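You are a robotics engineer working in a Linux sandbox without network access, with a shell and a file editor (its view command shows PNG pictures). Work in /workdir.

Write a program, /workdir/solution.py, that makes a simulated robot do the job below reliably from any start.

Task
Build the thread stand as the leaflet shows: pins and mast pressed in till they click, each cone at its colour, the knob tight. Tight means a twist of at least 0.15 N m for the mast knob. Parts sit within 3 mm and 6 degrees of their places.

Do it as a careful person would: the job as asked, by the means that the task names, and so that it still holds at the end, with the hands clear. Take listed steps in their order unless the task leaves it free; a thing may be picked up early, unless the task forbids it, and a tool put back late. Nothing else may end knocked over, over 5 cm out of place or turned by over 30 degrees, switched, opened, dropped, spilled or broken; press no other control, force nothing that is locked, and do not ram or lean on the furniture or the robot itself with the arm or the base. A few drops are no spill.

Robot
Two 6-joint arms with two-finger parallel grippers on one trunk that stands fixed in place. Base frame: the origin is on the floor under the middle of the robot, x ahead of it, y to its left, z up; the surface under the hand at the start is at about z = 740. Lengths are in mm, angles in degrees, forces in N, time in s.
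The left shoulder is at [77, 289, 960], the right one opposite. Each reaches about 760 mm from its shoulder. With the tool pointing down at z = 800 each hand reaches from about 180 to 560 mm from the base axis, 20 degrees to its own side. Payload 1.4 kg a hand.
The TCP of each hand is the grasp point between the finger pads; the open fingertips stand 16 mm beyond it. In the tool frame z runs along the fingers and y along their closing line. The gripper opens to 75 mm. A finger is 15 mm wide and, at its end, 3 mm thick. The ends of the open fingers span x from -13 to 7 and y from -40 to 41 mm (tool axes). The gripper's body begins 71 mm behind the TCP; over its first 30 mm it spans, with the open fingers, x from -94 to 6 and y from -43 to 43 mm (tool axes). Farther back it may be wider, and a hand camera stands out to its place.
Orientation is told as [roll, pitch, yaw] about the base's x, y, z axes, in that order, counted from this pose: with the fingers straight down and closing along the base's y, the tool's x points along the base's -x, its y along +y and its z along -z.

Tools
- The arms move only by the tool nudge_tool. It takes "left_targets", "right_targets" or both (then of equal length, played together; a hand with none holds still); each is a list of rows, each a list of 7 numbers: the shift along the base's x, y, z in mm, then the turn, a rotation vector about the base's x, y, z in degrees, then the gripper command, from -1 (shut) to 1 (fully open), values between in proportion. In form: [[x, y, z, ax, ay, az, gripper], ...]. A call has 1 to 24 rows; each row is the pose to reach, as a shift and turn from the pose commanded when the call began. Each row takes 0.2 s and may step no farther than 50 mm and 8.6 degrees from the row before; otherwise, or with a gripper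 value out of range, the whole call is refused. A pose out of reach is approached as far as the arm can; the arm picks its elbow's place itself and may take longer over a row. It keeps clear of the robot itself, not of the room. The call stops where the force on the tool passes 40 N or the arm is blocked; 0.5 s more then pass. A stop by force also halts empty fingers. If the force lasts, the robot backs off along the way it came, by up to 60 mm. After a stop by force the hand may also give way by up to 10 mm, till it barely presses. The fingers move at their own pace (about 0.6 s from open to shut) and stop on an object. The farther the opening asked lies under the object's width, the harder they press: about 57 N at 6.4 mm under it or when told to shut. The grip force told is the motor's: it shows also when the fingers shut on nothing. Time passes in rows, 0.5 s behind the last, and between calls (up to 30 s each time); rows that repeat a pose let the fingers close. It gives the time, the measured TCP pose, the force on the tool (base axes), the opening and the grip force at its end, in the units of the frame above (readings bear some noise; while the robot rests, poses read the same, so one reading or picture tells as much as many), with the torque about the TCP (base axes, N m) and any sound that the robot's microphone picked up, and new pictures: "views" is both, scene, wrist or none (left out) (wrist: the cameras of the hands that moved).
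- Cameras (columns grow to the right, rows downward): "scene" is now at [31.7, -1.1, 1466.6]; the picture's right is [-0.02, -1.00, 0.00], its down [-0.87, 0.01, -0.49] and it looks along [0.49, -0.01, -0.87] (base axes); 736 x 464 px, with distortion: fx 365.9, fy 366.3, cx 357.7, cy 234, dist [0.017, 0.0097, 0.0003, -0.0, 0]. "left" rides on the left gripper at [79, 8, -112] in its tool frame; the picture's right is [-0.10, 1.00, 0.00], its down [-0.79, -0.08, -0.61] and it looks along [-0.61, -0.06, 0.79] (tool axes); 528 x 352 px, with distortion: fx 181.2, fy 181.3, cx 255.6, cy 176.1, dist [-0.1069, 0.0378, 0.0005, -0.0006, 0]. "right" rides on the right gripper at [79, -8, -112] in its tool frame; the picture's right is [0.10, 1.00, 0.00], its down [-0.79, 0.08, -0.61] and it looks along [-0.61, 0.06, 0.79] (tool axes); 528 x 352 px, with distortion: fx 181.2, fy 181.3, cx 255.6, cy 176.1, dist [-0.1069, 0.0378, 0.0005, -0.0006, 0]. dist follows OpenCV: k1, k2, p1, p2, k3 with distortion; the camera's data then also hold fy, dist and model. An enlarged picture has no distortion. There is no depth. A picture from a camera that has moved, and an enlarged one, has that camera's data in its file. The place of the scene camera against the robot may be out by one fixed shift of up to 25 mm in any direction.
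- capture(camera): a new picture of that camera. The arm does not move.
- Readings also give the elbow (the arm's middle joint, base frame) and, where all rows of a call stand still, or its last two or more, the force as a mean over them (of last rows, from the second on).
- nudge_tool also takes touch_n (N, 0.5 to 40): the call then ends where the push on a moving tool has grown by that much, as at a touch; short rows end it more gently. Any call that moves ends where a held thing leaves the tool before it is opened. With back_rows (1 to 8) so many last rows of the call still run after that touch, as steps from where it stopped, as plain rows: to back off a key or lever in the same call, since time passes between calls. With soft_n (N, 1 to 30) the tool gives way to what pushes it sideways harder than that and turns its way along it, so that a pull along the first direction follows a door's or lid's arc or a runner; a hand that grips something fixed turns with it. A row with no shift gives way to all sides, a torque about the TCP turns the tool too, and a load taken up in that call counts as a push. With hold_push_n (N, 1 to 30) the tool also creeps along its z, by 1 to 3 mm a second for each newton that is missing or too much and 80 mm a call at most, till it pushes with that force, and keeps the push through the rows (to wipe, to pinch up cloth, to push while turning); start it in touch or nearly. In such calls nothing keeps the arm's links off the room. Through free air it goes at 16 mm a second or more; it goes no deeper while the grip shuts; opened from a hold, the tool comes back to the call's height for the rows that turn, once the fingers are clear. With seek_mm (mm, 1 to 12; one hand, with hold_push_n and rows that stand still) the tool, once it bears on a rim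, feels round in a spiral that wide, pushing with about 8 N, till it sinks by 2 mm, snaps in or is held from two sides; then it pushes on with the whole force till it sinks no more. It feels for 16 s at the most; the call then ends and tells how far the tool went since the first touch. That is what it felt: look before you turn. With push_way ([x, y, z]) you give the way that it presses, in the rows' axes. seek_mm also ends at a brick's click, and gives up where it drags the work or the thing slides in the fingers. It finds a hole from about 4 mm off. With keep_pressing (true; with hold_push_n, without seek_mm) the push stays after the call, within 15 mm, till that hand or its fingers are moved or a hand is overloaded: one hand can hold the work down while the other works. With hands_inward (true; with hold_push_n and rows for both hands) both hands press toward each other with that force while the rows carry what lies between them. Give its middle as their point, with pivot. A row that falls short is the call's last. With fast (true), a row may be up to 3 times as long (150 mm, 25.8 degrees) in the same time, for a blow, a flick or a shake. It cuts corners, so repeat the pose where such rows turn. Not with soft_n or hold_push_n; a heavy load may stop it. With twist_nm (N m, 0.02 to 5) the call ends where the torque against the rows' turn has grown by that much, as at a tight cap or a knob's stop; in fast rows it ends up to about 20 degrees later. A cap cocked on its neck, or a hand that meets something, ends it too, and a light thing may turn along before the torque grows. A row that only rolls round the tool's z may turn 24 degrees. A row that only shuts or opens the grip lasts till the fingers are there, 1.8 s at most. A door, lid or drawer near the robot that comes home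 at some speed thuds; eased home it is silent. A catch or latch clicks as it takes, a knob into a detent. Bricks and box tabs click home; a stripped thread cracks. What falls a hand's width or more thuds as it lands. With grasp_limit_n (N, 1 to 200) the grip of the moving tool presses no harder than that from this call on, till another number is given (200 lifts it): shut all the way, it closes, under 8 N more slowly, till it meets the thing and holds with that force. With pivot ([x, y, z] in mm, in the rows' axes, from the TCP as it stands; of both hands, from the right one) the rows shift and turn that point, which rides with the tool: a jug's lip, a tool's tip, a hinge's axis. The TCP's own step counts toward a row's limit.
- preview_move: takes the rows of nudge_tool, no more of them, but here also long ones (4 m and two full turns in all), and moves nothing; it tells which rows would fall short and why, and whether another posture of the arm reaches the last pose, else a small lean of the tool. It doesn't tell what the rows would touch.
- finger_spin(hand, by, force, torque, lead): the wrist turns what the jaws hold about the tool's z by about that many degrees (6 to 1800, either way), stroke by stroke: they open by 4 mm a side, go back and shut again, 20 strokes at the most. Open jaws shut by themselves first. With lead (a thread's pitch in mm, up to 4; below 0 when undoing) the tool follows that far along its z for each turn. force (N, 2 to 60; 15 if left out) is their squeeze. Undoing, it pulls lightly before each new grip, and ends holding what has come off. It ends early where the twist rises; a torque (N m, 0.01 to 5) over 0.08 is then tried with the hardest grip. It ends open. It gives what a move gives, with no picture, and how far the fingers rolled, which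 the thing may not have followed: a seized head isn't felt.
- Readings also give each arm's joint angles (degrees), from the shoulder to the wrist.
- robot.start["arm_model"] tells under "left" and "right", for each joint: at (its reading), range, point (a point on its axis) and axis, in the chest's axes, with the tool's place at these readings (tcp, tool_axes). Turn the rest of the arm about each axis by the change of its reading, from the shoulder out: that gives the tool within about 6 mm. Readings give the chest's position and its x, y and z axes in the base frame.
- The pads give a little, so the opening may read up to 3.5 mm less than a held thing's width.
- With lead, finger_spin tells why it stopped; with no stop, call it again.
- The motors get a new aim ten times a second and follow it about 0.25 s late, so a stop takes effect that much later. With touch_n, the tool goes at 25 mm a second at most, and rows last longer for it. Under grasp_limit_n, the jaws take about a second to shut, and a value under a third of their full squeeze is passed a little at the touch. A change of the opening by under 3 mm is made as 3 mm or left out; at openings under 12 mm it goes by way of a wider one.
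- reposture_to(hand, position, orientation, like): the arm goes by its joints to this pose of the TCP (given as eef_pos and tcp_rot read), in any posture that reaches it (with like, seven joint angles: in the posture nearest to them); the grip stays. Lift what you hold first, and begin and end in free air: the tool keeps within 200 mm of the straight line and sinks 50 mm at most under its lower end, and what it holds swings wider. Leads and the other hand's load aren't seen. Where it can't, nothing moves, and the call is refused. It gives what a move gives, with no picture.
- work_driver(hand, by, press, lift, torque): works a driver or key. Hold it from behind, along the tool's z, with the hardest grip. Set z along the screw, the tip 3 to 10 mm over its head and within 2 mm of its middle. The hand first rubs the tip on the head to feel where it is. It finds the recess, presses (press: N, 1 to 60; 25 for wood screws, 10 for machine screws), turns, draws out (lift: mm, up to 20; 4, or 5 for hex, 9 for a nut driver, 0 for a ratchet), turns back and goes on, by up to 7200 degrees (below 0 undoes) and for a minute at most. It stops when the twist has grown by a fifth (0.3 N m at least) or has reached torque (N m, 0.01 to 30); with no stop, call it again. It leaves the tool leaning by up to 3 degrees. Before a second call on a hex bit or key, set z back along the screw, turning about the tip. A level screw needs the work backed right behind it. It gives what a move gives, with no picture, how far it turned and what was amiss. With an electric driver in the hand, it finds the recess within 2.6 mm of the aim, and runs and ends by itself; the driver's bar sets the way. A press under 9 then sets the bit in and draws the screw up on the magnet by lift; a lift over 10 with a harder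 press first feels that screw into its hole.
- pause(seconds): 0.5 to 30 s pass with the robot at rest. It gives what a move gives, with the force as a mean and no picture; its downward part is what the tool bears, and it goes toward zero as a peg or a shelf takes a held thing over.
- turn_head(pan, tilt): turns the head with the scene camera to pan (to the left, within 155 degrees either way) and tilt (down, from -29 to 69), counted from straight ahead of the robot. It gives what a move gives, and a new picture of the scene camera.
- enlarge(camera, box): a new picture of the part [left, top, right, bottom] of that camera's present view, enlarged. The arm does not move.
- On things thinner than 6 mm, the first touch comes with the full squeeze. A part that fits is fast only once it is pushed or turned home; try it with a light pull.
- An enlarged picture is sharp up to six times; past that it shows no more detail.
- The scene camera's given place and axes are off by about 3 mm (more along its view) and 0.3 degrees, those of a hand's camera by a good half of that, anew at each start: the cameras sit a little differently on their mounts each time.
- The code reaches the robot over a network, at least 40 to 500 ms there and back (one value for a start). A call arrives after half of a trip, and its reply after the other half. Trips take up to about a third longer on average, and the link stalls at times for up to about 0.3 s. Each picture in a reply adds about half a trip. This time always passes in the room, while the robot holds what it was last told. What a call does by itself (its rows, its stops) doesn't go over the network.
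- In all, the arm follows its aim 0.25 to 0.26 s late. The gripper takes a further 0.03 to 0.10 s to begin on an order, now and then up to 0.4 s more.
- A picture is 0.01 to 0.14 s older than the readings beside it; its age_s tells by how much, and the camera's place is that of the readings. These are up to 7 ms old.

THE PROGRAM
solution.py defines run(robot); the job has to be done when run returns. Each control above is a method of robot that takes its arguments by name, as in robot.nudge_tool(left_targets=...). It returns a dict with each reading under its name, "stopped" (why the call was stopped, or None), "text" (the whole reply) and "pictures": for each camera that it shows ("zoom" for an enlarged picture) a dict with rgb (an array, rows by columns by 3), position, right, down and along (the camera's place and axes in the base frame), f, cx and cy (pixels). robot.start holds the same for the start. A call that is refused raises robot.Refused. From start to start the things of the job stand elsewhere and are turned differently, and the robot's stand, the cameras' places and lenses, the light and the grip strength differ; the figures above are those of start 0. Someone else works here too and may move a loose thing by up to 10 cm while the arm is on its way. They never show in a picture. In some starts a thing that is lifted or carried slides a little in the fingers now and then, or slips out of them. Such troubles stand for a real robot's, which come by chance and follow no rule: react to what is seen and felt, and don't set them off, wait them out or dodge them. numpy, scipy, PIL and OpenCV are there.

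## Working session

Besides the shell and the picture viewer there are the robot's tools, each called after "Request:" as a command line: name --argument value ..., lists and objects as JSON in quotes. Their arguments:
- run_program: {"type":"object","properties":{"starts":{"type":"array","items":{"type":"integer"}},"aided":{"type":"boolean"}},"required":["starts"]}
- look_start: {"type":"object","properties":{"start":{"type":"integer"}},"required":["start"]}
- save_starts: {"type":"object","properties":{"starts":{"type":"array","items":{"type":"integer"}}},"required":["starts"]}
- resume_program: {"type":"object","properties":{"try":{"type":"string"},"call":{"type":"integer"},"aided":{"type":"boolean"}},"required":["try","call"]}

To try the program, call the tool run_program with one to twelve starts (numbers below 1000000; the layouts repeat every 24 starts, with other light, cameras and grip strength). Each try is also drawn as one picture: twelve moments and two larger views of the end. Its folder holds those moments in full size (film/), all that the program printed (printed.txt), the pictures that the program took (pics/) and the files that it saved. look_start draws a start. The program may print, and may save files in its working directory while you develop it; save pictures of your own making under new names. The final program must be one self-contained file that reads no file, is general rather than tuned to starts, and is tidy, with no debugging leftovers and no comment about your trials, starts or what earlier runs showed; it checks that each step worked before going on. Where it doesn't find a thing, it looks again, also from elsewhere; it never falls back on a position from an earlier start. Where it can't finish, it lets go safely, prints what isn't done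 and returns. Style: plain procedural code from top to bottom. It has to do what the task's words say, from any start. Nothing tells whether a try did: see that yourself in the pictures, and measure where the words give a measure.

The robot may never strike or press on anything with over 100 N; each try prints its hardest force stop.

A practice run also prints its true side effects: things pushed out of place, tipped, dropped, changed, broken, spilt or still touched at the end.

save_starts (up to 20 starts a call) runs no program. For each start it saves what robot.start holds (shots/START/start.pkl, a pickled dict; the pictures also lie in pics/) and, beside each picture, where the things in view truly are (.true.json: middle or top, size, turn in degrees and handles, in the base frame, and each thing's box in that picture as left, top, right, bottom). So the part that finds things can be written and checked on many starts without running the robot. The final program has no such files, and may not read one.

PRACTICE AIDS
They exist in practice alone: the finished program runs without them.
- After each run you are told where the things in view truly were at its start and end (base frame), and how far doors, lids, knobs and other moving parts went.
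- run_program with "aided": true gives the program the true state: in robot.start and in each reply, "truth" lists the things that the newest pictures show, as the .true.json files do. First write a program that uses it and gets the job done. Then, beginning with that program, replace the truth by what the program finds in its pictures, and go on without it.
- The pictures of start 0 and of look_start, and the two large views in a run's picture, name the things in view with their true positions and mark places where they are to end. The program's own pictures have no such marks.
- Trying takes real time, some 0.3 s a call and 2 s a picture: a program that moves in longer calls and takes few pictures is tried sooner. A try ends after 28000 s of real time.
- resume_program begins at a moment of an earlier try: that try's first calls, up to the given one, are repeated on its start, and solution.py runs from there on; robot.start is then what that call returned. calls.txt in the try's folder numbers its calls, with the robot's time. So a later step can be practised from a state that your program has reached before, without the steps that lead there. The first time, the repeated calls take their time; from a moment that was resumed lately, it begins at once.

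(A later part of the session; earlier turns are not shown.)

```bash
cd /workdir/dev; cat src/50_base.py src/70_plan.py
```

```text
# ---------------------------------------------------------------- the base, and the hands' true places

COLOURS = {'yellow': (.85, .68, .12), 'green': (.2, .58, .28), 'red': (.75, .13, .13), 'blue': (.13, .3, .72)}
CREAM = np.array([.88, .84, .68])


def base_edges(colours=None):
    """The edges of the base and of the mat under it, from the top of the mast's hole."""
    edges = [box_edges(-55, 36, -158, 158, 0, 7, -GREY), box_edges(-5.3, 5.3, -7.3, 7.3, 0, 4, GREY),
             box_edges(-244.3, 104, -374, 374, MAT - DECK, 14, (.7, .3, 0))]
    for k, y in enumerate(PIN_HOLES):
        step = unit(CREAM - COLOURS[colours[k]]) * .6 if colours else (0, 0, 0)
        edges += [box_edges(-50.1, -33.1, y - 17, y + 17, .45, 5, step), ring_edge(np.array([0, y, 0]), 4.3, 8, GREY)]
    return np.vstack(edges)


def on_base(x=0., y=0., z=0.):
    return compose(S['base'], (np.array([x, y, z]), EYE3))


def plan_view(view, height, x_range, y_range, scale):
    """The view laid flat on a level: rows run along x, columns along y."""
    x, y = np.meshgrid(np.arange(*x_range, scale), np.arange(*y_range, scale), indexing='ij')
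    pixels = project(view, np.stack([x, y, 0 * x + height], -1)).astype(np.float32)
    return cv2.remap(view['image'], pixels[..., 0], pixels[..., 1], cv2.INTER_LINEAR)


def spot_base(view):
    """The rough pose of the base: a long pale board on a dark ground."""
    flat = plan_view(view, DECK, (150, 850), (-550, 550), 3.) @ GREY.astype(np.float32)
    x, y = np.meshgrid(np.arange(-40, 41) * 3., np.arange(-70, 71) * 3., indexing='ij')
    best = (-1, None)
    for yaw in np.arange(-24, 25, 3):
        u, v, _ = np.moveaxis(np.stack([x, y, 0 * x], -1) @ about_z(yaw), -1, 0)
        pattern = ((u > -58) & (u < 36) & (np.abs(v) < 158)).astype(np.float32)
        for hole in PIN_HOLES:
            pattern[(u > -50) & (u < -33) & (np.abs(v - hole) < 17)] = .5
        mask = ((u > -100) & (u < 80) & (np.abs(v) < 195)).astype(np.float32)
        match = np.nan_to_num(cv2.matchTemplate(flat, pattern, cv2.TM_CCOEFF_NORMED, mask=mask), posinf=0)
        _, score, _, (column, row) = cv2.minMaxLoc(match)
        if score > best[0]:
            best = (score, (np.array([150 + 3. * (row + 40), -550 + 3. * (column + 70), DECK]), about_z(yaw)))
    return best[1] if best[0] > .55 else None


def fit_base(views, spread, reaches, colours=None):
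    """Fits the base's place and turn, and the head camera's height and lean."""
    model, base, error = base_edges(colours), S['base'], S['head_error']
    shown = [model[in_view(view, placed(model, base)[:, :3])] for view in views]

    def outcome(x):
        return (base[0] + [x[0], x[1], 0], about_z(x[2]) @ base[1]), error + [0, 0, x[3], x[4], x[5], 0]

    def scenes(x):
        pose, head = outcome(x)
        return [(view, placed(edges, pose), displaced(camera_pose(view), head)) for view, edges in zip(views, shown)]

    x, _, share, _ = fit_edges(scenes, np.diag(np.square(spread)), reaches)
    S['base'], S['head_error'] = outcome(x)
    for view in views:
        view['pose'] = displaced(camera_pose(view), S['head_error'])
    return share


def colour_at(view, point):
    u, v = np.round(project(view, point)).astype(int)
    return view['image'][max(v - 2, 0):v + 3, max(u - 2, 0):u + 3].reshape(-1, 3).mean(0)


def read_labels(view):
    """The colour of the label before each pin hole."""
    seen = [unit(colour_at(view, on_base(-41.5, y)[0])) for y in PIN_HOLES]
    return max(itertools.permutations(COLOURS),
               key=lambda order: sum(colour @ unit(np.array(COLOURS[name])) for colour, name in zip(seen, order)))


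def find_base():
    for pan, tilt in ((-3, 57), (-3, 48), (15, 57), (-20, 57)):
        S['head'] = S['robot'].turn_head(pan=pan, tilt=tilt)['pictures']['scene']
        S['head_error'] = np.zeros(6)
        view = enlarged('scene')
        S['base'] = spot_base(view)
        if S['base'] is None:
            continue
        fit_base([view], (10, 10, 3, 15, .1, .1), (7, 5, 4, 3, 2, 2))
        near = close_up('scene', [on_base(x, y)[0] for x in (-60, 40) for y in (-160, 160)], 15)
        S['labels'] = read_labels(near)
        if fit_base([near, view], (5, 5, 1, 8, .25, .25), (6, 4, 3, 2, 1.5), S['labels']) > .6:
            S['marks'] = placed(base_edges(S['labels']), S['base'])
            S['fixed'] += [dict(kind='mat', pose=on_base(-70, 0, TABLE - DECK))]
            S['fixed'] += [dict(kind=kind, pose=on_base(-9.5, 0, MAT - DECK)) for kind in ('cleats', 'base')]
            return
    raise Trouble('the base is not to be seen')


def find_mount(hand, views):
    """Finds where a hand's camera truly sits, by the open fingers in one more picture added to the views."""
    arm = S[hand]
    picture = send(hand, [arm['command']], views='wrist')['pictures'][hand]
    arm['told_mount'] = compose(inverse(reading(hand)), camera_pose(picture))
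    gap = np.array([0, opening(hand) / 2, 0])
    edges = np.vstack([line_edge((start + gap) * side, (end + gap) * side, (0, out * side[1], 0), 1.5, GREY)
                       for start, end, out in FINGER_OUTLINE for side in ((1, 1, 1), (1, -1, 1))])
    views.append(close_up(hand, placed(edges, tool(hand))[:, :3], 8))
    shift, _, share, _ = fit_edges(lambda x: [(view, edges, shifted(arm['told_mount'], x)) for view in views],
                                   2.25 * EYE3, (12, 9, 6, 4, 2.5, 1.5))
    note('say', 'mount', hand, arm['told_mount'][0], shift, share)  #DEV
    arm['mount'] = shifted(arm['told_mount'], shift * (share > .5))


def rough_turn(view, edges, limit):
    """The turn of a hand camera, by up to limit, that lays the edges best on its picture."""
    soft = cv2.GaussianBlur(view['image'], (0, 0), 2)
    across, down = cv2.Sobel(soft, -1, 1, 0) / 8, cv2.Sobel(soft, -1, 0, 1) / 8
    corner = np.array(soft.shape[1::-1]) - 1
    swings = np.linspace(-limit, limit, 7 + 2 * int(.6 * limit))
    best = (-np.inf, None)
    for angles in itertools.product(swings, swings, np.linspace(-.4, .4, 5) * limit):
        step = np.r_[0, 0, 0, view['pose'][1] @ angles]
        pixels, normals = edge_normals(view, edges, displaced(view['pose'], step))
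        inside = ((pixels > 0) & (pixels < corner)).all(1)
        u, v = np.round(pixels[inside]).astype(int).T
        slopes = across[v, u] * normals[inside, :1] + down[v, u] * normals[inside, 1:]
        score = np.tanh((slopes * edges[inside, 9:]).sum(1) / .03).sum()
        if score > best[0]:
            best = (score, step)
    return best[1]


def marks_in(view):
    """The edges of the mat, the base and the steel parts that are fast in it, as far as a view shows them."""
    marks = [S['marks'][visible(view, S['marks'])]]
    for thing in S['parts']:
        if thing['kind'] in STEEL and thing['done']:
            edges = placed(outline(thing, view['pose'][0], 4.), thing['pose'])
            marks.append(edges[visible(view, edges, [thing])])
    return np.vstack(marks)


def fit_camera(view, pose, prior):
    """Fits the pose of a hand camera to the marks; returns its step, the information on it and the share that fits."""
    spread, start, reaches, needed = np.sqrt(np.trace(prior[3:, 3:])), np.zeros(6), (4, 2.5, 1.5), 25
    view['pose'] = pose
    if spread > 1:
        rough = S['marks'][in_view(view, S['marks'][:, :3])][::2] if spread > 3 else marks_in(view)
        start = rough_turn(view, rough, min(3 * spread, 15))
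        reaches, needed = (10, 8, 6, 4, 3, 2, 1.5), 120 if spread > 3 else 40
    view['pose'] = displaced(pose, start)
    edges = marks_in(view)
    step, told, share, count = fit_edges(lambda x: [(view, edges, displaced(pose, x))], prior, reaches, start)
    note('locate', view, edges, spread, step, share, count)  #DEV
    return step, told, share * (count >= needed)


def locate(hand, loaded=False):
    """Corrects a hand's errors by the marks in its camera's picture; returns the view.

    Where the marks are not near where they should be, or under a load, it allows for the arm's slack.
    """
    arm = S[hand]
    view = enlarged(hand)
    if arm['checked_at'] is not None:
        gone = difference(view['read'], arm['checked_at'])
        keep = np.r_[np.ones(15), np.full(6, .9 * np.exp(-length(gone[:3]) / 120 - length(gone[3:]) / 25))]
        arm['errors'] = arm['errors'] * keep
        arm['doubt'] = arm['doubt'] * np.outer(keep, keep) + np.diag((1 - keep ** 2) * ERROR_SPREAD ** 2)
    arm['checked_at'] = view['read']
    pose = compose(true_of(hand, view['read']), arm['mount'])
    _, slope = jacobian(lambda e: difference(compose(true_of(hand, view['read'], e), arm['mount']), pose),
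                        arm['errors'], .01)
    errors, best = arm['errors'], .5
    for doubt in (arm['doubt'], arm['doubt'] + np.diag(SLACK ** 2))[loaded:]:
        prior = slope @ doubt @ slope.T
        step, told, share = fit_camera(view, pose, prior)
        if share > best + .05:
            best, gain = share, doubt @ slope.T @ np.linalg.inv(prior)
            arm['errors'] = errors + gain @ step
            arm['doubt'] = doubt - gain @ (prior - np.linalg.inv(np.linalg.inv(prior) + told)) @ gain.T
        if share > .85:
            break
    view.update(pose=compose(true_of(hand, view['read']), arm['mount']), located=best > .5)
    note('located', view)  #DEV
    return view


def head_view(points, margin):
    """A close-up of the head camera, lined up with the marks of the base in it."""
    view = close_up('scene', points, margin)
    edges = S['marks'][visible(view, S['marks'])]
    shift, _, share, count = fit_edges(lambda x: [(view, edges, shifted(view['pose'], x))], np.diag([.5, .5, .01]), (4, 2.5, 1.5))
    note('say', 'head', shift, share, count)  #DEV
    view['pose'] = shifted(view['pose'], shift * (share > .6))
    return view


# ---------------------------------------------------------------- planning

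# Points of the pads (x and z in the tool's axes), from their middle to the corners of their tip.
PADS = ((-2.5, 2), (-2.5, 7), (-2.5, 11), (1.5, 12.7), (-6, 12.7))

# Where a thing may be taken: how far along its y, how high, from which side, and what that costs.
HOLDS = {
    'pin': ((0, 60, 0, 0), (0, 48, 0, .5), (0, 70, 0, .5)),
    'disc': ((0, 2.4, 0, 0),),
    'holder': ((0, 14, 0, 0), (0, 21, 0, 1)),
    'cone': ((0, 50, 0, 0), (0, 38, 0, 1), (0, 64, 0, .5), (0, 22, 0, 3)),
    'mast': tuple((0, z, yaw, cost) for z, cost in ((110, 0), (80, .5), (138, .5)) for yaw in (0, 90)),
    'bar': tuple((y, 4, 90, abs(y) / 40) for y in (-120, -90, -60, -30, 0)),
    'knob': ((0, 11.5, 0, 0),),
}
PAD_COSTS = {'disc': (0, 0, 0, 1.5, 1.5), 'holder': (0, 0, .7, 3, 3), 'bar': (0, 0, 1, 4, 4), 'knob': (0, 0, .5, 2, 2)}
LOW_THINGS = ('mat', 'cleats', 'base', 'pedestal', 'disc')
SPARE = 7.
CORNERWISE = 24.
HOP = 6.
PIN_TOP = DECK - SOCKET + 82


@functools.cache
def grasps(kind):
    """All ways to hold a thing: the tool's poses in the thing's axes, the widths and the costs.

    A holder that lies may also be taken by its ends.
    """
    poses, widths, costs = [], [], []
    form, low, high, a, b = next(piece for piece in SHAPES[kind] if piece[2] > HOLDS[kind][0][1])
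    tilts = np.arange(-60, 61, 5.) if kind in ('disc', 'bar') else np.arange(-60, 160, 7.5)
    skews = (0, -CORNERWISE, CORNERWISE) if kind == 'bar' else (0,)
    for (y, z, yaw, cost), tilt, skew in itertools.product(HOLDS[kind], tilts, skews):
        for (x, depth), extra in zip(PADS, PAD_COSTS.get(kind, (0, .7, 2, 5, 5))):
            axes = turn([0, skew, 0]) @ leaning(yaw, tilt)
            poses.append(([0, y, z] - axes @ [x, 0, depth], axes))
            widths.append(2 * (np.interp(z - 8, (low, high), (a, b)) if form == 'round' else a if yaw else b))
            costs.append(cost + extra + 8 * bool(skew))
    for side, (x, depth) in itertools.product((-90, 90), PADS[:3]) if kind == 'holder' else ():
        axes = turn([side, 0, 0])
        poses.append((height_of(kind) / 2 * UP - axes @ [x, 0, depth], axes))
        widths.append(height_of(kind))
        costs.append(2 + depth / 10)
    return stacked(poses), np.array(widths), np.array(costs)


def twins(kind, pose):
    """The poses that look like a pose."""
    turns = np.array([about_z(yaw) for yaw in range(0, 360, 15 if is_round(kind) else 180)])
    return compose(pose, (np.zeros((len(turns), 3)), turns))


def way_out(thing, pose):
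    """How far a thing has to be lifted from a pose till it is free."""
    holes = np.array([on_base(0, y)[0] for y in PIN_HOLES])
    if thing['kind'] in STEEL and pose[1][2, 2] > .9:
        top = DECK if ground(pose[0]) == DECK else MAT + height_of('rack' if thing['kind'] == 'pin' else 'block')
        return top - pose[0][2]
    if np.linalg.norm((holes - pose[0])[:, :2], axis=1).min() < 8:
        return PIN_TOP - pose[0][2]
    return max(0., on_base(0, 0, height_of('mast') - SOCKET)[0][2] - pose[0][2]) if pose[0][2] > PIN_TOP else 0.


def grasp_costs(hand, thing, pose, last=False, choices=None):
    """What each grasp costs with the thing at a pose, and the tool's pose for it.

    At their last place, discs and holders may slide down the last bit of their pin by themselves,
    and the hand's camera should see the mast's foot between the cones.
    """
    poses, widths = choices or grasps(thing['kind'])[:2]
    drop = last * {'disc': 8., 'holder': 4.}.get(thing['kind'], 0.)
    places, axes = twins(thing['kind'], pose)
    tools = compose((places[:, None], axes[:, None]), poses)
    costs = np.full(tools[0].shape[:2], np.inf)
    margin = reach_margin(hand, tools)
    able = (margin > 0) & (tools[1][..., 2, 2] < -.2) & (np.abs(tools[1][..., 2, 1]) < .55)
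    able &= compose(tools, ((-2, 0, 15), EYE3))[0][..., 2] + drop > ground(pose[0], 20) - 12 * (ground(pose[0]) < DECK)
    chosen = tools[0][able], tools[1][able]
    if able.any():
        margin = np.minimum(margin[able], reach_margin(hand, raised(chosen, way_out(thing, pose) + 15)))
        points, radii = arm_points(hand, chosen, np.broadcast_to(widths + 2 * SPARE, able.shape)[able])
        points[..., 2] += drop
        others = standing_things([thing])
        wary = radii + np.minimum(np.linalg.norm(points[0] - points[0, 0], axis=1) / 15, 6) * (radii > 0)
        floor = np.minimum((points[..., 2] - wary).min(1) - TABLE, 10)
        floor = np.minimum(floor, gaps(points, wary, [t for t in others if t['kind'] in LOW_THINGS], 10.))
        able[able] = keep = (floor > -.3) & (margin > 0)
        points, floor, margin = points[keep], floor[keep], margin[keep]
    if able.any():
        tall, chosen = [t for t in others if t['kind'] not in LOW_THINGS], (tools[0][able], tools[1][able])
        gap = gaps(points, radii, tall, 25.)
        own = gaps(points, radii, [dict(thing, pose=raised(pose, drop))], 4.)
        angles, steep = joints_for(hand, chosen)[0], np.degrees(np.arccos(-chosen[1][:, 2, 2]))
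        cost = 5 * np.exp(-margin / 10) + 3 * np.exp(-floor / 1.5) + 12 * np.exp(-gap / 4) + 2 * np.exp(-gap / 12)
        cost += ((angles[:, 4] - 90) / 50) ** 2 + (angles[:, 5] / 100) ** 2 + ((steep - 25) / 35) ** 2
        cost += (np.maximum(angles[:, 0], 0) / 62) ** 4
        if last and thing['kind'] == 'mast':
            sights = np.linspace(pose[0] + 25 * UP, compose(chosen, S[hand]['mount'])[0] + 25 * UP, 30, axis=1)
            cost += 6 * np.exp(-np.maximum(gaps(sights, np.zeros(30), tall, 25.), 0) / 6)
        costs[able] = np.where((gap > 0) & (own > 2), cost, np.inf)
    best, each = costs.argmin(0), np.arange(len(widths))
    return costs[best, each], (tools[0][best, each], tools[1][best, each])


def free_places(thing, lying):
    """Places where a thing can be put down, to be taken anew or by the other hand."""
    kind, others = thing['kind'], standing_things([thing])
    if kind in STEEL and not lying:
        holes = [on_base(0, y, 4 - SOCKET) for y in PIN_HOLES * (kind == 'pin')]
        return [hole for hole in holes if not any(length(hole[0] - t['pose'][0]) < 15 for t in others)]
    spots = np.array([on_base(x, y, MAT - DECK)[0] for x in range(-220, 1, 12) for y in range(-216, 217, 12)])
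    far = np.max([np.linalg.norm((spots - shoulder(hand))[:, :2], axis=1) for hand in HANDS], 0)
    places = []
    for yaw in range(0, 360, 30) if lying else (0,):
        axes = S['base'][1] @ about_z(yaw) @ turn(RESTS[kind][lying])
        hulls = hull_of(dict(kind=kind, pose=resting_pose(kind, axes, np.zeros(3)))) + spots[:, None]
        room = gaps(hulls, np.zeros(hulls.shape[1]), [t for t in others if t['kind'] != 'mat'], 45.)
        worth = np.where((room > 12) & on_mat(hulls, 25 if lying else 8).all(1), room - far / 10, -np.inf)
        for _ in range(2 if lying else 4):
            if np.isfinite(worth.max()):
                best = spots[worth.argmax()]
                places.append(resting_pose(kind, axes, best))
                worth[np.linalg.norm(spots - best, axis=1) < 90] = -np.inf
    return places


def plan(thing, goal, limit=np.inf):
    """The first move of the cheapest way to bring a thing to its goal, if that costs less than the limit.

    Each failure with the thing shuffles the costs of its grasps, so that the next try differs.
    """
    kind = thing['kind']
    _, widths, extras = grasps(kind)
    extras = extras + min(2. * thing['failures'], 8.) * np.random.default_rng(thing['failures']).random(len(extras))
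    places = [thing['pose'], goal]
    tables = [[grasp_costs(hand, thing, thing['pose']) for hand in HANDS],
              [grasp_costs(hand, thing, goal, True) for hand in HANDS]]
    best = None
    for stage in range(2 + (kind not in ('disc', 'bar'))):
        least = sum(min(costs.min() for costs, _ in table) for table in tables[:2])
        if least + (HOP, 2 * HOP + 3, 2 * HOP + 6)[stage] >= limit:
            break
        for place in free_places(thing, stage == 2) if stage else ():
            places.append(place)
            tables.append([grasp_costs(hand, thing, place) for hand in HANDS])
        costs = np.array([[costs + extras / 2 for costs, _ in table] for table in tables])
        moves = costs[:, None] + costs + HOP
        rest = np.where(np.arange(len(places)) == 1, 0, np.inf)
        for _ in range(3):
            rest = np.minimum(rest, (moves.min((2, 3)) + rest).min(1))
        totals = moves[0] + rest[:, None, None]
        to, side, k = np.unravel_index(totals.argmin(), totals.shape)
        if totals.min() < limit:
            limit = totals.min()
            take, give = ((tables[at][side][1][0][k], tables[at][side][1][1][k]) for at in (0, to))
            best = dict(cost=limit, thing=thing, hand=HANDS[side], width=widths[k], take=take, give=give,
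                        origin=thing['pose'], place=places[to], last=to == 1)
    return best
```

```bash
cd /workdir/dev; cat src/60_parts.py
```

```text
# ---------------------------------------------------------------- finding the parts

# Hue, saturation and brightness, each from .. to, where the mat counts as a grey of .25.
TINTS = {
    'yellow': ((38, 62, .68, 1, .15, 9), (42, 62, .45, 1, .15, 9)), 'green': ((90, 150, .24, 1, .1, 9),),
    'red': ((-18, 13, .4, 1, .12, 9),), 'blue': ((200, 240, .24, 1, .12, 9),),
    'knob': ((12, 33, .66, 1, .22, 9), (8, 24, .8, 1, .1, 9), (12, 38, .66, 1, .6, 9),
             (12, 33, .6, 1, .6, 9), (12, 29, .5, 1, .4, 9)),
    'bar': ((138, 195, .11, .5, .1, 9),), 'disc': ((-40, 320, 0, .17, .37, .72),),
    'holder': ((-40, 320, 0, .27, .31, 9),), 'pin': ((-40, 320, 0, .62, .08, .75),),
    'mast': ((-40, 320, 0, .62, .08, .75),), 'rack': ((26, 46, .3, .75, .16, 9),),
    'block': ((26, 46, .3, .75, .16, 9),), 'leaflet': ((-40, 320, 0, .22, .42, 9),),
}

# The ways in which a thing can rest, as turns from upright.
STANDING, HEADSTAND = (0, 0, 0), (180, 0, 0)
RESTS = {
    'pin': (STANDING, (0, 90, 0)), 'disc': (STANDING,), 'holder': (STANDING, (0, 98.2, 0), HEADSTAND),
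    'cone': (STANDING, (0, 95.3, 0)), 'mast': (STANDING, (0, 90, 0), (69.28, 69.28, 69.28)), 'bar': (STANDING,),
    'knob': (STANDING, HEADSTAND, (0, 90, 0)), 'rack': (STANDING,), 'block': (STANDING,),
    'leaflet': ((0, 30, 0),),
}
STEEL = ('pin', 'mast')
FIXTURES = ('leaflet', 'rack', 'block')
PEDESTAL, SOCKET = 8., 12.
FAIR = .42  # the least share of a thing's outline that lies on edges where it truly is


def tint_of(thing):
    return thing.get('colour', thing['kind'])


def on_mat(points, margin=0.):
    x, y, _ = np.moveaxis((points - S['base'][0]) @ S['base'][1], -1, 0)
    return (np.abs(x + 70.15) < 174.15 - margin) & (np.abs(y) < 374 - margin)


def ground(points, width=0.):
    """The height of what a thing of that half width would rest on at points: the base, the mat or the table."""
    x, y, _ = np.moveaxis((points - S['base'][0]) @ S['base'][1], -1, 0)
    on_deck = (np.abs(x + 9.5) < 45.5) & (np.abs(y) < 158)
    return np.where(on_deck, DECK, np.where(on_mat(points, -width), MAT, TABLE))


def fixture(kind):
    return next(thing for thing in S['fixed'] if thing['kind'] == kind)


def resting_pose(kind, axes, spot):
    """The pose of a thing with its middle over a spot and its lowest point as high as that."""
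    middle = axes[:, 2] * height_of(kind) / 2
    return spot - [middle[0], middle[1], (hull_points(kind) @ axes[2]).min()], axes


def is_upright(thing):
    return thing['pose'][1][2, 2] > .9


def sample(image, view, points):
    pixels = project(view, points).astype(np.float32).reshape(-1, points.shape[-2], 2)
    values = [cv2.remap(image, pixels[k:k + 30000], None, cv2.INTER_LINEAR) for k in range(0, len(pixels), 30000)]
    return np.concatenate(values).reshape(points.shape[:-1] + image.shape[2:])


def balance(view):
    """Takes the mat's colour as this camera's grey."""
    spots = np.array([on_base(x, y, MAT - DECK)[0] for x in range(-230, 100, 15) for y in range(-360, 361, 15)])
    spots = spots[in_view(view, spots)]
    spots = spots[~hidden(view, spots)]
    if len(spots) > 60:
        S['grey'][view['camera']] = np.median(sample(view['image'], view, spots), 0)


def tint_map(view, tint):
    if 'hsv' not in view:
        view['even'] = (view['image'] * .25 / S['grey'][view['camera']]).astype(np.float32)
        view['hsv'] = cv2.cvtColor(view['even'], cv2.COLOR_RGB2HSV)
        view['hsv'][..., 0] = (view['hsv'][..., 0] + 40) % 360 - 40
    masks = [cv2.inRange(view['hsv'], np.float32(limits[::2]), np.float32(limits[1::2])) for limits in TINTS[tint]]
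    return (np.max(masks, 0) > 0).astype(np.float32)


def silhouette(thing, eye, count):
    """Points round a thing as it shows from a place, the way out of it at each, and which lie on a cone's card."""
    points = hull_of(thing)
    sight = unit(middle_of(thing) - eye)
    local = (points - eye) @ swing(-UP, sight)
    flat = -1000 * local[:, :2] / local[:, 2:]
    ring = cv2.convexHull(flat.astype(np.float32), returnPoints=False).ravel()
    ring = np.r_[ring, ring[0]]
    way = np.r_[0, np.cumsum(np.linalg.norm(np.diff(flat[ring], axis=0), axis=1))]
    at = np.interp((np.arange(count) + .5) / count * way[-1], way, np.arange(len(ring)))
    start, end = points[ring[at.astype(int)]], points[ring[at.astype(int) + 1]]
    rim = start + (at % 1)[:, None] * (end - start)
    out = np.cross(end - start, sight)
    out *= (np.sign(((rim - middle_of(thing)) * out).sum(1)) / np.linalg.norm(out, axis=1))[:, None]
    heights = (rim - thing['pose'][0]) @ thing['pose'][1][:, 2]
    return rim, out, (thing['kind'] == 'cone') & ((heights < 3) | (heights > 76.5))


def likeness(view, tinted, kind, rim, out, card, step):
    """How well each point of a silhouette fits: the thing's tint inside, and something else outside."""
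    inner, outer = sample(tinted, view, rim - 1.3 * step * out), sample(tinted, view, rim + step * out)
    change = sample(view['even'], view, rim - step * out) - sample(view['even'], view, rim + step * out)
    edge = np.minimum(np.linalg.norm(change, axis=-1) / .12, 1)
    if kind in STEEL:
        return inner * edge
    return np.where(card, edge * (1 - outer) * inner.mean(-1, keepdims=True) ** .5,
                    inner * (.2 + .5 * edge + .3 * (1 - outer)))


def ends_agree(view, thing):
    """Whether the end that a cone or the knob shows looks as it should: that tells which way it stands."""
    eye = (view['pose'][0] - thing['pose'][0]) @ thing['pose'][1]
    top, height = eye[2] > 0, height_of(thing['kind'])

    def ring(image, z, radius):
        return sample(image, view, placed(ring_edge(z * UP, radius, 12), thing['pose'])[:, :3]).mean()

    if thing['kind'] not in ('cone', 'knob') or abs(unit(eye)[2]) < .25:
        return 1.
    if thing['kind'] == 'knob':
        return float(top == (ring(view['image'], height * top, 1) > .75 * ring(view['image'], height * top, 5.5)))
    tinted = tint_map(view, tint_of(thing))
    shares = (ring(tinted, 75.5, 14), 1 - ring(tinted, height, 3)) if top else (1 - ring(tinted, 0, 18), 1 - ring(tinted, 0, 7))
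    return float(np.minimum(1.6 * np.array(shares), 1).mean())


def evidence(view, thing):
    """How well a view bears a thing's pose out, from 0 to 1; None where too little of it shows."""
    rim, out, card = silhouette(thing, view['pose'][0], 60)
    keep = in_view(view, rim, 3)
    keep[keep] = ~hidden(view, rim[keep] - 1.5 * out[keep], [thing])
    if keep.sum() < 16:
        return None
    step = max(1.2, 1.3 * length(middle_of(thing) - view['pose'][0]) / view['f'])
    tinted = tint_map(view, tint_of(thing))
    return float(likeness(view, tinted, thing['kind'], rim[keep], out[keep], card[keep], step).mean())


def fit_thing(thing, views, spread, reach, frame=None, plays=()):
    """Fits a thing's pose to views; plays are the covariances of the cameras' places, if these are not exact.

    The spread is that of its place and turn, in the room's axes or in a frame; reach is that of the search in mm.
    Returns the pose and the share of its outline that lies on edges.
    """
    kind, pose = thing['kind'], thing['pose']
    (middle, axes), axis = frame or (middle_of(thing), EYE3), pose[1][:, 2]
    scale = min(length(middle_of(thing) - view['pose'][0]) / view['f'] for view in views)

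    def outcome(x):
        angles = axes @ x[3:6]
        turned = turn(angles - (angles @ axis) * axis * is_round(kind))
        return middle + axes @ x[:3] + turned @ (pose[0] - middle), turned @ pose[1]

    def scenes(x):
        shifts = np.r_[x[6:], 0, 0, 0].reshape(-1, 3)
        return [(view, placed(edges, outcome(x)), shifted(view['pose'], shift))
                for view, edges, shift in zip(views, models, shifts)]

    prior = block_diag(np.diag(np.square(spread)), *plays)
    x, share = None, 0.
    for reaches in (np.geomspace(max(reach / scale, 2.5), 2.5, 5), (2.5, 1.5)):
        now = thing if x is None else dict(thing, pose=outcome(x))
        models = [outline(now, view['pose'][0], max(1.5, 2 * scale, size_of(kind) / 20)) for view in views]
        models = [edges[visible(view, placed(edges, now['pose']), [thing])] for view, edges in zip(views, models)]
        x, _, share, _ = fit_edges(scenes, prior, reaches, x)
    return outcome(x), share


def edge_scores(view, thing, slides):
    """How well a thing's outline lies on edges of a view, for each of many shifts."""
    edges = placed(outline(thing, view['pose'][0], max(2.5, size_of(thing['kind']) / 15)), thing['pose'])
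    across = edge_normals(view, edges)[1] @ view['pose'][1][:, :2].T
    points = edges[:, :3] + slides[:, None]
    inner, outer = sample(view['image'], view, points - across), sample(view['image'], view, points + across)
    contrast = np.linalg.norm(inner - outer, axis=-1) / (.04 + .1 * np.linalg.norm(inner + outer, axis=-1))
    shown = in_view(view, points) & (sample(view['blocked'], view, points) == 0)
    return np.where(shown, np.minimum(contrast, 1), .4).mean(1)


def refit(thing, views, plays, starts, slides, spread, frame=None):
    """Fits a thing that may be well off its pose, from the best of some starts with all of the slides.

    Takes the fit on as its pose if enough of its outline lies on edges of the first view; returns that share.
    """
    before, hull = thing['pose'], hull_of(thing)

    def drawback(poses):
        moved = hull_points(thing['kind'])[::3] @ poses[1].T + poses[0][..., None, :] - hull[::3]
        moved = np.linalg.norm(moved, axis=-1).mean(-1)
        return .1 * np.tanh(moved / 5) + .003 * moved

    trials = []
    for start in starts:
        scores = sum(weight * edge_scores(view, dict(thing, pose=start), slides) for view, weight in zip(views, (.75, .25)))
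        scores -= drawback(shifted(start, slides))
        for _ in range(3):
            best = slides[scores.argmax()]
            trials.append((scores.max(), shifted(start, best)))
            scores[np.linalg.norm(slides - best, axis=1) < 3.5] = -1
    fits = []
    for thing['pose'] in [before] + [pose for _, pose in sorted(trials, key=lambda trial: -trial[0])[:4]]:
        fits.append(fit_thing(thing, views, spread, 2.5, frame, plays))
    note('refit', fits, before)  #DEV
    thing['pose'] = max(fits, key=lambda fit: fit[1] - drawback(fit[0]))[0]
    share = fit_thing(thing, views[:1], (.4, .4, .4, .2, .2, .2), 0, None, plays[:1])[1]
    if share < FAIR:
        thing['pose'] = before
    return share


def resting_spread(thing, shift):
    turns = not (is_round(thing['kind']) and abs(thing['pose'][1][2, 2]) > .9)
    return np.array([shift, shift, .2, .3, .3, 60 * shift / size_of(thing['kind']) if turns else .1])


def unexplained(view, thing):
    """Marks the pixels that show neither the leaflet nor one of the other parts."""
    mask = np.ones(view['rgb'].shape[:2], np.float32)
    for known in standing_things([thing]):
        if known['kind'] in (*HOLDS, 'leaflet') and in_view(view, hull_of(known), -200).all():
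            cv2.fillConvexPoly(mask, cv2.convexHull(project(view, hull_of(known)).round().astype(np.int32)), 0)
    return mask


def resting_axes(kind, rest):
    if kind == 'leaflet':
        yaws = np.arange(-24, 25, 2.)
    elif kind in FIXTURES or (kind != 'bar' and rest in (STANDING, HEADSTAND)):
        yaws = [0.]
    else:
        yaws = np.arange(0, 180 if kind == 'bar' else 360, min(250 / size_of(kind), 15))
    return [S['base'][1] @ about_z(yaw) @ turn(rest) for yaw in yaws]


def sockets(kind):
    """Where the foot of a pin or of the mast can be while it stands: in its holder or in the base."""
    stand = fixture('rack' if kind == 'pin' else 'block')['pose']
    spots = [on_base(0, y, z)[0] for y in (PIN_HOLES if kind == 'pin' else (0,)) for z in (-SOCKET, 5 - SOCKET)]
    if stand is not None:
        spots += [stand[0] + y * stand[1][:, 1] for y in (np.arange(-75, 76) if kind == 'pin' else (0,))]
    return np.array(spots)


def candidates(view, thing, rests, lift):
    """The likeliest poses of a thing in a view, best first and well apart."""
    kind, eye = thing['kind'], view['pose'][0]
    pace = 7. if kind == 'leaflet' else 2.5
    free = unexplained(view, thing)
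    tinted = tint_map(view, tint_of(thing)) * free
    blur = 1.2 * pace * view['f'] / length(S['base'][0] - eye)
    near = cv2.GaussianBlur(tinted, (0, 0), blur) + .2 * cv2.GaussianBlur(1 - free, (0, 0), blur)
    if kind in STEEL:
        detail = np.abs(view['even'] - cv2.GaussianBlur(view['even'], (0, 0), blur)).sum(2)
        near *= cv2.GaussianBlur(detail, (0, 0), blur) > .03
    x, y = np.meshgrid(np.arange(-340, 300, pace), np.arange(-560, 560, pace))
    grid = np.stack([x.ravel(), y.ravel(), 0 * x.ravel()], 1) @ S['base'][1].T + S['base'][0]
    grid[:, 2] = TABLE if kind == 'leaflet' else ground(grid, .8 * SHAPES[kind][0][3]) + lift * on_mat(grid)
    found = []
    for rest in rests:
        spots = grid[grid[:, 2] == MAT] if kind in ('rack', 'block') else grid
        if kind in STEEL and rest == STANDING:
            spots = sockets(kind)
        else:
            middle = middle_of(dict(kind=kind, pose=resting_pose(kind, turn(rest), np.zeros(3))))
            spots = spots[sample(near, view, (spots + middle)[:, None])[:, 0] > .25]
        spots = spots[in_view(view, spots + [0, 0, 10])]
        cells = spots[:, 0] // 110 * 100 + spots[:, 1] // 110
        for cell in np.unique(cells):
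            here = spots[cells == cell]
            for axes in resting_axes(kind, rest):
                rim, out, card = silhouette(dict(kind=kind, pose=resting_pose(kind, axes, here.mean(0))), eye, 36)
                rims = rim + (here - here.mean(0))[:, None]
                shown = sample(free, view, rims - pace * out)
                scores = (likeness(view, tinted, kind, rims, out, card, .8 * pace) * shown).sum(1) / (.7 * shown + .3).sum(1)
                for _ in range(3 if kind == 'pin' else 1):
                    best = scores.argmax()
                    found.append((scores[best], rest, resting_pose(kind, axes, here[best])))
                    scores[np.linalg.norm(here - here[best], axis=1) < 20] = 0
    chosen = []
    for score, rest, pose in sorted(found, key=lambda entry: -entry[0]):
        if score > .3 and not any(rest == r and length(pose[0] - p[0]) < 15 for r, p in chosen):
            chosen.append((rest, pose))
    return [pose for _, pose in chosen[:6]]


def score_fit(view, thing, spread, reach):
    """Fits a thing to a view; returns how sure the find is, from 0 to about 1, and the share that lies on edges."""
    thing['pose'], share = fit_thing(thing, [view], spread, reach)
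    return (evidence(view, thing) or 0) + .4 * (share - .8) - .4 * (1 - ends_agree(view, thing)), share


def search(view, thing, rests, lift):
    """Looks for a thing all over a view; returns how sure the find is.

    A part that fits badly as it would rest on a level may lean on the edge of something.
    """
    kind, best = thing['kind'], (0., None)
    for thing['pose'] in candidates(view, thing, rests, lift):
        fixed = kind in FIXTURES or (kind in STEEL and is_upright(thing))
        play = 8. if kind == 'leaflet' else .6 if kind in STEEL and fixed else 3.
        score, share = score_fit(view, thing, resting_spread(thing, play), 1.4 * play + 1)
        found = [(score, thing['pose'])]
        if not fixed and .3 < score and share < .55:
            level = thing['pose']
            for step in ((0, 0, 0, 0, 0, 0), *(np.r_[0, 0, 4, way * np.cross(UP, level[1][:, 2])] for way in (-7, 7))):
                thing['pose'] = displaced(level, np.array(step, float))
                found.append((score_fit(view, thing, (3, 3, 3, 6, 6, 6), 6.)[0] - .08, thing['pose']))
        note('candidate', thing, found, share)  #DEV
        best = max([best] + [entry for entry in found if entry[0] > .5], key=lambda entry: entry[0])
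    thing['pose'] = best[1]
    return best[0]
```

```bash
cd /workdir/dev; cat src/80_handling.py
```

```text
# ---------------------------------------------------------------- taking and putting

SQUEEZE = {'pin': 200, 'mast': 200, 'bar': 30, 'disc': 8, 'holder': 15, 'cone': 15, 'knob': 20}
AIM = {'pin': .9, 'mast': .7, 'bar': .8, 'knob': .6}
STIFFNESS = np.array([300., 430., 260., 20., 20., 20.])  # of the joints, in N m a radian

# Where a part is offered to its hole or pin, try after try: so far away from the shoulder, and to the left.
OFFERS = ((0, 0), (0, 0), (1.5, 0), (-1.5, 0), (0, 1.3), (0, -1.3), (2.8, 0), (-2.8, 0))


def within_reach(hand, pose, pull=0.):
    """The pose drawn toward the shoulder by pull; to be in reach it is drawn further or tilted outward."""
    inward = unit((shoulder(hand) - pose[0]) * [1, 1, 0])
    pulls, tilts = (grid.ravel() for grid in np.meshgrid(np.arange(0, 200, 2.), np.arange(21)))
    turns = np.array([turn(2 * k * np.cross(UP, inward)) for k in range(21)])
    poses = pose[0] + (pull + pulls[:, None]) * inward, turns[tilts] @ pose[1]
    best = np.argmin(pulls + 4 * tilts - 100 * np.minimum(reach_margin(hand, poses), 0))
    return poses[0][best], poses[1][best]


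def is_near(a, b, shift, angle):
    step = difference(a, b)
    return length(step[:3]) < shift and length(step[3:]) < angle


def route(hand, corners):
    """Poses from corner to corner, along straight lines of the joints."""
    path = corners[:1]
    for start, end in zip(corners, corners[1:]):
        a, b, step = joints_for(hand, start)[0], joints_for(hand, end)[0], difference(end, start)
        count = 1 + int(max(length(step[:3]) / 32, length(step[3:]) / 6, np.abs(b - a).max() / 9))
        path += [true_of(hand, forward(hand, a + (b - a) * (k + 1) / count)) for k in range(count)]
    return path


def travel(hand, goal):
    """Goes to a pose in free air by the lowest way that keeps the arm and its load clear of things."""
    start, best = tool(hand), (-np.inf, None)
    ways = ((885, 0), (930, 0), (930, 60), (970, 0), (970, 70), (1020, 0), (1020, 90), (1070, 40), (1070, 140), (1120, 80))
    for level, pull in ((0, 0),) * is_near(start, goal, 20, 12) + ways:
        vias = [within_reach(hand, raised(end, level - end[0][2]), pull) for end in (start, goal) if level > end[0][2]]
        path = route(hand, [start, *vias, goal])
        poses = stacked(path)
        points, radii = bulk(hand, poses)
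        gap = np.minimum(gaps(points, radii, standing_things(), 30.), (points[..., 2] - radii).min(1) - TABLE)
        needed = [gap[k] - 2 + .2 * np.linalg.norm(poses[0] - poses[0][k], axis=1) for k in (0, -1)]
        slack = (gap - np.minimum(np.minimum(*needed), 25)).min()
        if slack > best[0] + 1:
            best = (slack, path[1:])
        if slack >= 0:
            break
    note('travel', hand, level, pull, best[0], len(best[1]))  #DEV
    stopped = move(hand, *best[1], rest=2)
    if stopped:
        raise Trouble(f'the {hand} hand was stopped on its way: {stopped}')
    anchor(hand)


def park(hand):
    """Takes a hand to its side, out of the head camera's sight and of the other hand's way."""
    pose = np.array([215., -515. * side_of(hand), 1005.]), leaning(-50 * side_of(hand), 0)
    if length(tool(hand)[0] - pose[0]) > 40:
        travel(hand, pose)


def calibrate(hand):
    """Looks at the base in three postures, to learn the errors of an arm's readings."""
    fingers = []
    for x, y, z, yaw, tilt in ((-170, -50, 200, 0, 15), (-130, 10, 140, -25, 30), (-120, -110, 130, 25, 35)):
        place = on_base(x, y * side_of(hand), z)[0]
        travel(hand, within_reach(hand, (place, leaning(heading(place - shoulder(hand)) + yaw * side_of(hand), tilt))))
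        find_mount(hand, fingers)
        view = locate(hand)
        if hand not in S['grey'] and view['located']:
            balance(view)
    if hand not in S['grey']:
        raise Trouble(f'the {hand} camera does not find the base')
    park(hand)


def lower(hand, goal, point=(0, 0, 0), touch=9.):
    """Takes a point of the tool gently down as for a pose; returns how much is left, and whether it touched."""
    goal = shifted(tool(hand), miss_of(hand, goal, point))
    for _ in range(4):
        before = tool(hand)[0][2]
        stopped = move(hand, goal, shift=5., touch_n=touch)
        left = -miss_of(hand, goal, point)[2]
        if not stopped or left < 1.5 or before - tool(hand)[0][2] < 1.5 or S[hand]['lost']:
            break
    return left, bool(stopped)


def lift(hand, height, pace=16.):
    """Takes the tool straight up, as far as its reach allows; returns why it stopped."""
    return move(hand, *[within_reach(hand, raised(tool(hand), share * height)) for share in (.3, .6, 1)], shift=pace, rest=0)


def holds_something(hand):
    thing = S[hand]['holds']
    return thing is not None and not S[hand]['lost'] and thing['width'] - 6 < opening(hand) < thing['width'] + 5


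def check_hold(hand):
    if not holds_something(hand):
        raise Trouble(f'the {S[hand]["holds"]["kind"]} is not between the fingers')


def depth_play(view, point, spread):
    """The play of a camera that is unsure only of how far away a point is."""
    ray = unit(point - view['pose'][0])
    return .01 * EYE3 + spread ** 2 * np.outer(ray, ray)


def measure_held(hand, loaded=False):
    """Finds how a thing lies in the fingers, where it may have slid and swivelled; returns whether it was seen.

    The hand's camera cannot well tell how far away it is, so the head's camera looks too.
    """
    thing = S[hand]['holds']
    located = locate(hand, loaded)['located']
    place, axes = tool(hand)
    thing['pose'] = held_pose(hand)
    hull = hull_of(thing)
    hull = hull[np.linalg.norm(hull - thing['pose'][0], axis=1) < 95]
    views = [close_up(hand, hull, 16)]
    plays = [depth_play(views[0], thing['pose'][0], 2.)]
    if located and not loaded:
        views.append(head_view(hull, 30))
        plays.append(.4 * EYE3)
    pads, pace = place + 7 * axes[:, 2], min(7.5, 160 / size_of(thing['kind']))
    starts = [compose((pads, turn(k * pace * axes[:, 1])), shifted(thing['pose'], -pads)) for k in range(-8, 9)]
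    slides = np.array([(x, 0, z) for x in range(-14, 15, 2) for z in range(-14, 15, 2)]) @ axes.T
    note('before', 'held', thing, views)  #DEV
    share = refit(thing, views, plays, starts, slides, (2, 1, 2, .7, 3, .7), (place, axes))
    note('after', 'held', thing, views, share, hand)  #DEV
    thing['in_hand'] = compose(inverse((place, axes)), thing['pose'])
    return share >= FAIR


def gauge(hand):
    """The true pose of a held thing that may bear on something, which bends the arm more than its readings tell."""
    arm, thing = S[hand], S[hand]['holds']
    unloaded = arm['errors'], arm['doubt'], thing['in_hand']
    if thing['kind'] in STEEL:
        locate(hand, True)
    else:
        measure_held(hand, True)
    pose = held_pose(hand)
    note('look', hand, thing)  #DEV
    arm['errors'], arm['doubt'], thing['in_hand'] = unloaded
    return pose


def fingertips(pose, width=0.):
    """The height of the fingers' lowest point at a pose."""
    return (np.vstack(finger_points(width)) @ pose[1][2]).min() + pose[0][2]


def height_over(thing, pose):
    """How far the tool has to rise from a grasp till its fingers are well above the thing."""
    return max(hull_of(thing)[:, 2].max() - fingertips(pose) + 10, 28.)


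def sight(hand, thing):
    """Makes a thing's pose exact in a close-up of a hand's camera; one that lies may lean on something."""
    depth = 3. if locate(hand)['located'] else 1.
    view = close_up(hand, hull_of(thing), 18)
    middle, across = middle_of(thing), unit(np.cross(UP, thing['pose'][1][:, 2]))
    lying = abs(thing['pose'][1][2, 2]) < .9
    turns = [turn(pitch * across + yaw * UP) for pitch in (-20, -10, 0, 10, 20) for yaw in (-8, 0, 8)] if lying else [EYE3]
    starts = [compose((middle, turned), shifted(thing['pose'], -middle)) for turned in turns]
    slides = np.array(list(itertools.product(np.arange(-9, 9.1, 1.5), repeat=2))) @ view['pose'][1][:, :2].T
    lean = 4. if lying else 1.5
    note('before', 'take', thing, [view])  #DEV
    share = refit(thing, [view], [depth_play(view, middle, depth)], starts, slides, (2.5, 2.5, 1.5, lean, lean, 3))
    note('after', 'take', thing, [view], share, hand)  #DEV
    if share < FAIR:
        raise Trouble(f'the {thing["kind"]} is not where it was')


def take(step):
    """Takes a thing as planned and lifts it free."""
    hand, thing = step['hand'], step['thing']
    kind, planned = thing['kind'], compose(inverse(step['take']), thing['pose'])
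    rise = height_over(thing, step['take'])
    S[hand].update(grip=grip_for(step['width'] + 2 * SPARE), lost=False)
    travel(hand, within_reach(hand, raised(step['take'], rise)))
    sight(hand, thing)
    grasp = compose(thing['pose'], inverse(planned))
    settle(hand, within_reach(hand, raised(grasp, rise - 5)), 2.)
    left, touched = lower(hand, grasp)
    if left > 5:
        raise Trouble(f'the fingers met something above the {kind}')
    settle(hand, raised(grasp, left + 1.5) if touched else grasp, 1.2)
    set_opening(hand, 0, grasp_limit_n=SQUEEZE[kind])
    slip = difference(compose(inverse(tool(hand)), thing['pose']), planned) * [1, 0, 1, 0, 1, 0]
    thing.update(in_hand=displaced(planned, slip), width=step['width'], home=False, handled=True)
    step['origin'], S[hand]['holds'] = thing['pose'], thing
    note('state', hand, 'shut', grasp)  #DEV
    check_hold(hand)
    stopped = move(hand, raised(tool(hand), way_out(thing, thing['pose']) + 4), shift=8., rest=0)
    if stopped or lift(hand, 22):
        raise Trouble(f'the {kind} did not come up with the fingers')


def release(hand):
    """Opens the fingers and takes them up."""
    thing = S[hand]['holds']
    set_opening(hand, min(opening(hand), thing['width'] + 5) + 2 * SPARE - 1, grasp_limit_n=200)
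    S[hand]['holds'] = None
    lift(hand, height_over(thing, tool(hand)) + (0 if thing['kind'] in STEEL else way_out(thing, thing['pose']) / 2))


def press(hand, seat):
    """Pushes a held pin or mast down from its seat's pose, harder and harder, till it clicks.

    The soft joints give way to the push, so each is commanded further by as much as it will give.
    """
    angles = joints_for(hand, seat)[0]
    give = np.degrees(np.degrees(-joint_slopes(hand, angles, S[hand]['holds']['in_hand'][0])[2]) / 1000 / STIFFNESS)
    for force in range(2, 60, 6):
        stopped = 'snap' in S['heard'] or drive(hand, [angles + force * give], rest=2)['stopped']
        note('press', hand, force, seat, give)  #DEV
        if stopped:
            break
    drive(hand, [angles + 3 * give], rest=2)
    note('press', hand, 'eased', seat, give)  #DEV
    return 'snap' in S['heard']


def dip(hand, mouth):
    """Lines the held thing up over its hole or pin and dips it in; returns whether it went in.

    The shoulder dips it in alone, as the other joints would stick and jerk.
    """
    thing = S[hand]['holds']
    kind, foot = thing['kind'], thing['in_hand'][0]
    way = joint_slopes(hand, read_angles(hand), foot)[:, 1]
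    along = way / way[2]
    settle(hand, shifted(mouth, 3.5 * along), AIM.get(kind, 1.3), foot, along)
    command, depth = joints(hand, S[hand]['command'])[0], 4.5 - miss_of(hand, mouth, foot)[2]
    ahead = command[1] - read_angles(hand)[1]
    steps = np.linspace(.4, 1, 3) * (JOINT_PLAY[1] - ahead - depth / way[2])
    drive(hand, [command + [0, step, 0, 0, 0, 0] for step in steps])
    note('say', 'dipped', miss_of(hand, mouth, foot), S['reading'][hand + '_force'])  #DEV
    if kind != 'knob':
        move(hand, shifted(tool(hand), miss_of(hand, raised(mouth, -8), foot)), shift=2.)
    check_hold(hand)
    place, axes = gauge(hand)
    miss = compose(mouth, thing['in_hand'])[0] - place
    note('say', 'dip', miss, 'read', miss_of(hand, mouth, foot), 'tilt', np.degrees(np.arccos(min(axes[2, 2], 1))), S['reading'][hand + '_force'])  #DEV
    if kind == 'knob':
        return miss[2] > 1.5 and length(miss[:2]) < 2.2 and axes[2, 2] > .985
    return (miss[2] > 4 and axes[2, 2] > .985) or 'snap' in S['heard']


def set_down(hand, goal, entry, last):
    """Lowers the held thing, over its pin or into its hole if it has one; returns whether it got there."""
    thing = S[hand]['holds']
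    kind, foot, seat = thing['kind'], thing['in_hand'][0], compose(goal, thing['in_hand'])[0][2]
    S['heard'] = ''
    if not entry or kind == 'cone':
        settle(hand, raised(goal, entry + 5), 1.5, foot)
    elif not dip(hand, raised(goal, entry)):
        return False
    if kind in STEEL and entry:
        if entry > SOCKET + 1:
            lower(hand, raised(goal, 2), foot, 6.)
        return not last or press(hand, goal)
    if kind == 'knob' and last:
        return True
    if kind == 'bar' and last:
        lower(hand, raised(goal, -1), foot, 6.)
        above = gauge(hand)[0][2] - seat
        note('say', 'bar above its seat', above)  #DEV
        return above < 2.3
    threaded = entry and kind in ('disc', 'holder')
    left, _ = lower(hand, raised(goal, max(0., seat + 1.5 - fingertips(goal, opening(hand))) if threaded else 0.), foot)
    note('state', hand, 'lowered', goal)  #DEV
    return left < (entry - 15 if threaded else 8)


def aim(step):
    """The tool's pose that has the held thing at its place, however it lies in the fingers by now."""
    hand, thing, (place, axes) = step['hand'], step['thing'], step['place']
    now = step['give'][1] @ thing['in_hand'][1]
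    if is_round(thing['kind']):
        axes = swing(now[:, 2], axes[:, 2]) @ now
    else:
        axes = max(twins(thing['kind'], (place, axes))[1], key=lambda twin: (twin * now).sum())
    pose = compose((place, axes), inverse(thing['in_hand']))
    if not is_near(pose, step['give'], 8, 10):
        hold = stacked([inverse(thing['in_hand'])]), np.array([thing['width']])
        costs, tools = grasp_costs(hand, thing, step['place'], step['last'], hold)
        note('say', 'replan', difference(pose, step['give']), costs)  #DEV
        if not np.isfinite(costs[0]):
            raise Trouble(f'the {thing["kind"]} lies badly in the fingers')
        pose = step['give'] = tools[0][0], tools[1][0]
    return pose


def hover(step, height):
    """Brings the held thing over its place and measures it there; returns whether it was seen."""
    hand = step['hand']
    for _ in range(3):
        goal = aim(step)
        travel(hand, within_reach(hand, raised(goal, height)))
        check_hold(hand)
        seen = measure_held(hand)
        if is_near(aim(step), goal, 12, 12):
            return seen
    raise Trouble(f'the {step["thing"]["kind"]} does not stay put in the fingers')


def put(step):
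    """Brings the held thing to its place and lets it go."""
    hand, thing = step['hand'], step['thing']
    entry, unseen = way_out(thing, step['place']), 0
    for ahead, aside in OFFERS if entry else OFFERS[:2]:
        unseen += not hover(step, entry + 20)
        if unseen > 1:
            break
        goal = shifted(aim(step), about_z(heading(step['place'][0] - shoulder(hand))) @ [ahead, aside, 0])
        note('say', 'offer', ahead, aside)  #DEV
        if move(hand, raised(goal, entry + 7), shift=8., rest=2):
            raise Trouble(f'the {thing["kind"]} met something or slipped')
        locate(hand)
        if set_down(hand, goal, entry, step['last']):
            check_hold(hand)
            thing.update(pose=step['place'], home='snap' in S['heard'] or (step['last'] and thing['kind'] != 'knob'))
            release(hand)
            return
        check_hold(hand)
        lift(hand, goal[0][2] + entry + 20 - tool(hand)[0][2], 8.)
    raise Trouble(f'the {thing["kind"]} does not go into its place')


def let_go(hand):
    """Opens the fingers where they are and takes them up."""
    width = opening(hand) if S[hand]['holds'] is None else S[hand]['holds']['width']
    S[hand]['holds'] = None
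    set_opening(hand, max(width, opening(hand)) + 2 * SPARE, grasp_limit_n=200)
    lift(hand, 60)


def lay_down(hand):
    """Lowers the held thing to a free spot of the mat, just as it lies in the fingers."""
    thing = S[hand]['holds']
    spots = [place for place, _ in free_places(dict(thing, kind='disc'), False)]
    spot = min(spots, key=lambda place: length(place - shoulder(hand)), default=tool(hand)[0])
    axes = leaning(heading(spot - shoulder(hand)), 20)
    hull = hull_of(dict(thing, pose=held_pose(hand, (np.zeros(3), axes))))
    low = min(hull[:, 2].min(), fingertips((np.zeros(3), axes)))
    goal = np.r_[(spot - hull.mean(0))[:2], ground(spot) + 1 - low], axes
    travel(hand, within_reach(hand, raised(goal, 40)))
    lower(hand, within_reach(hand, goal))
    thing['pose'] = held_pose(hand)


def recover(step):
    """After something went wrong, puts down what the hand still holds and leaves the hand in free air."""
    hand, thing = step['hand'], step['thing']
    thing.update(failures=thing['failures'] + 1, last_seen=tool(hand)[0])
    places = [step['origin']]
    if holds_something(hand) and thing['kind'] != 'bar':
        places += [place for lying in range(1 + (thing['kind'] != 'disc')) for place in free_places(thing, lying)]
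    tries = 0
    for place in places:
        way = dict(step, give=step['take'], place=place, last=False)
        with contextlib.suppress(Trouble, S['robot'].Refused):
            if holds_something(hand) and tries < 3:
                aim(way)
                tries += 1
                note('say', 'putting back', place[0] - S['base'][0])  #DEV
                put(way)
                return
    with contextlib.suppress(Trouble, S['robot'].Refused):
        if holds_something(hand):
            note('say', 'laying down')  #DEV
            lay_down(hand)
    let_go(hand)
```

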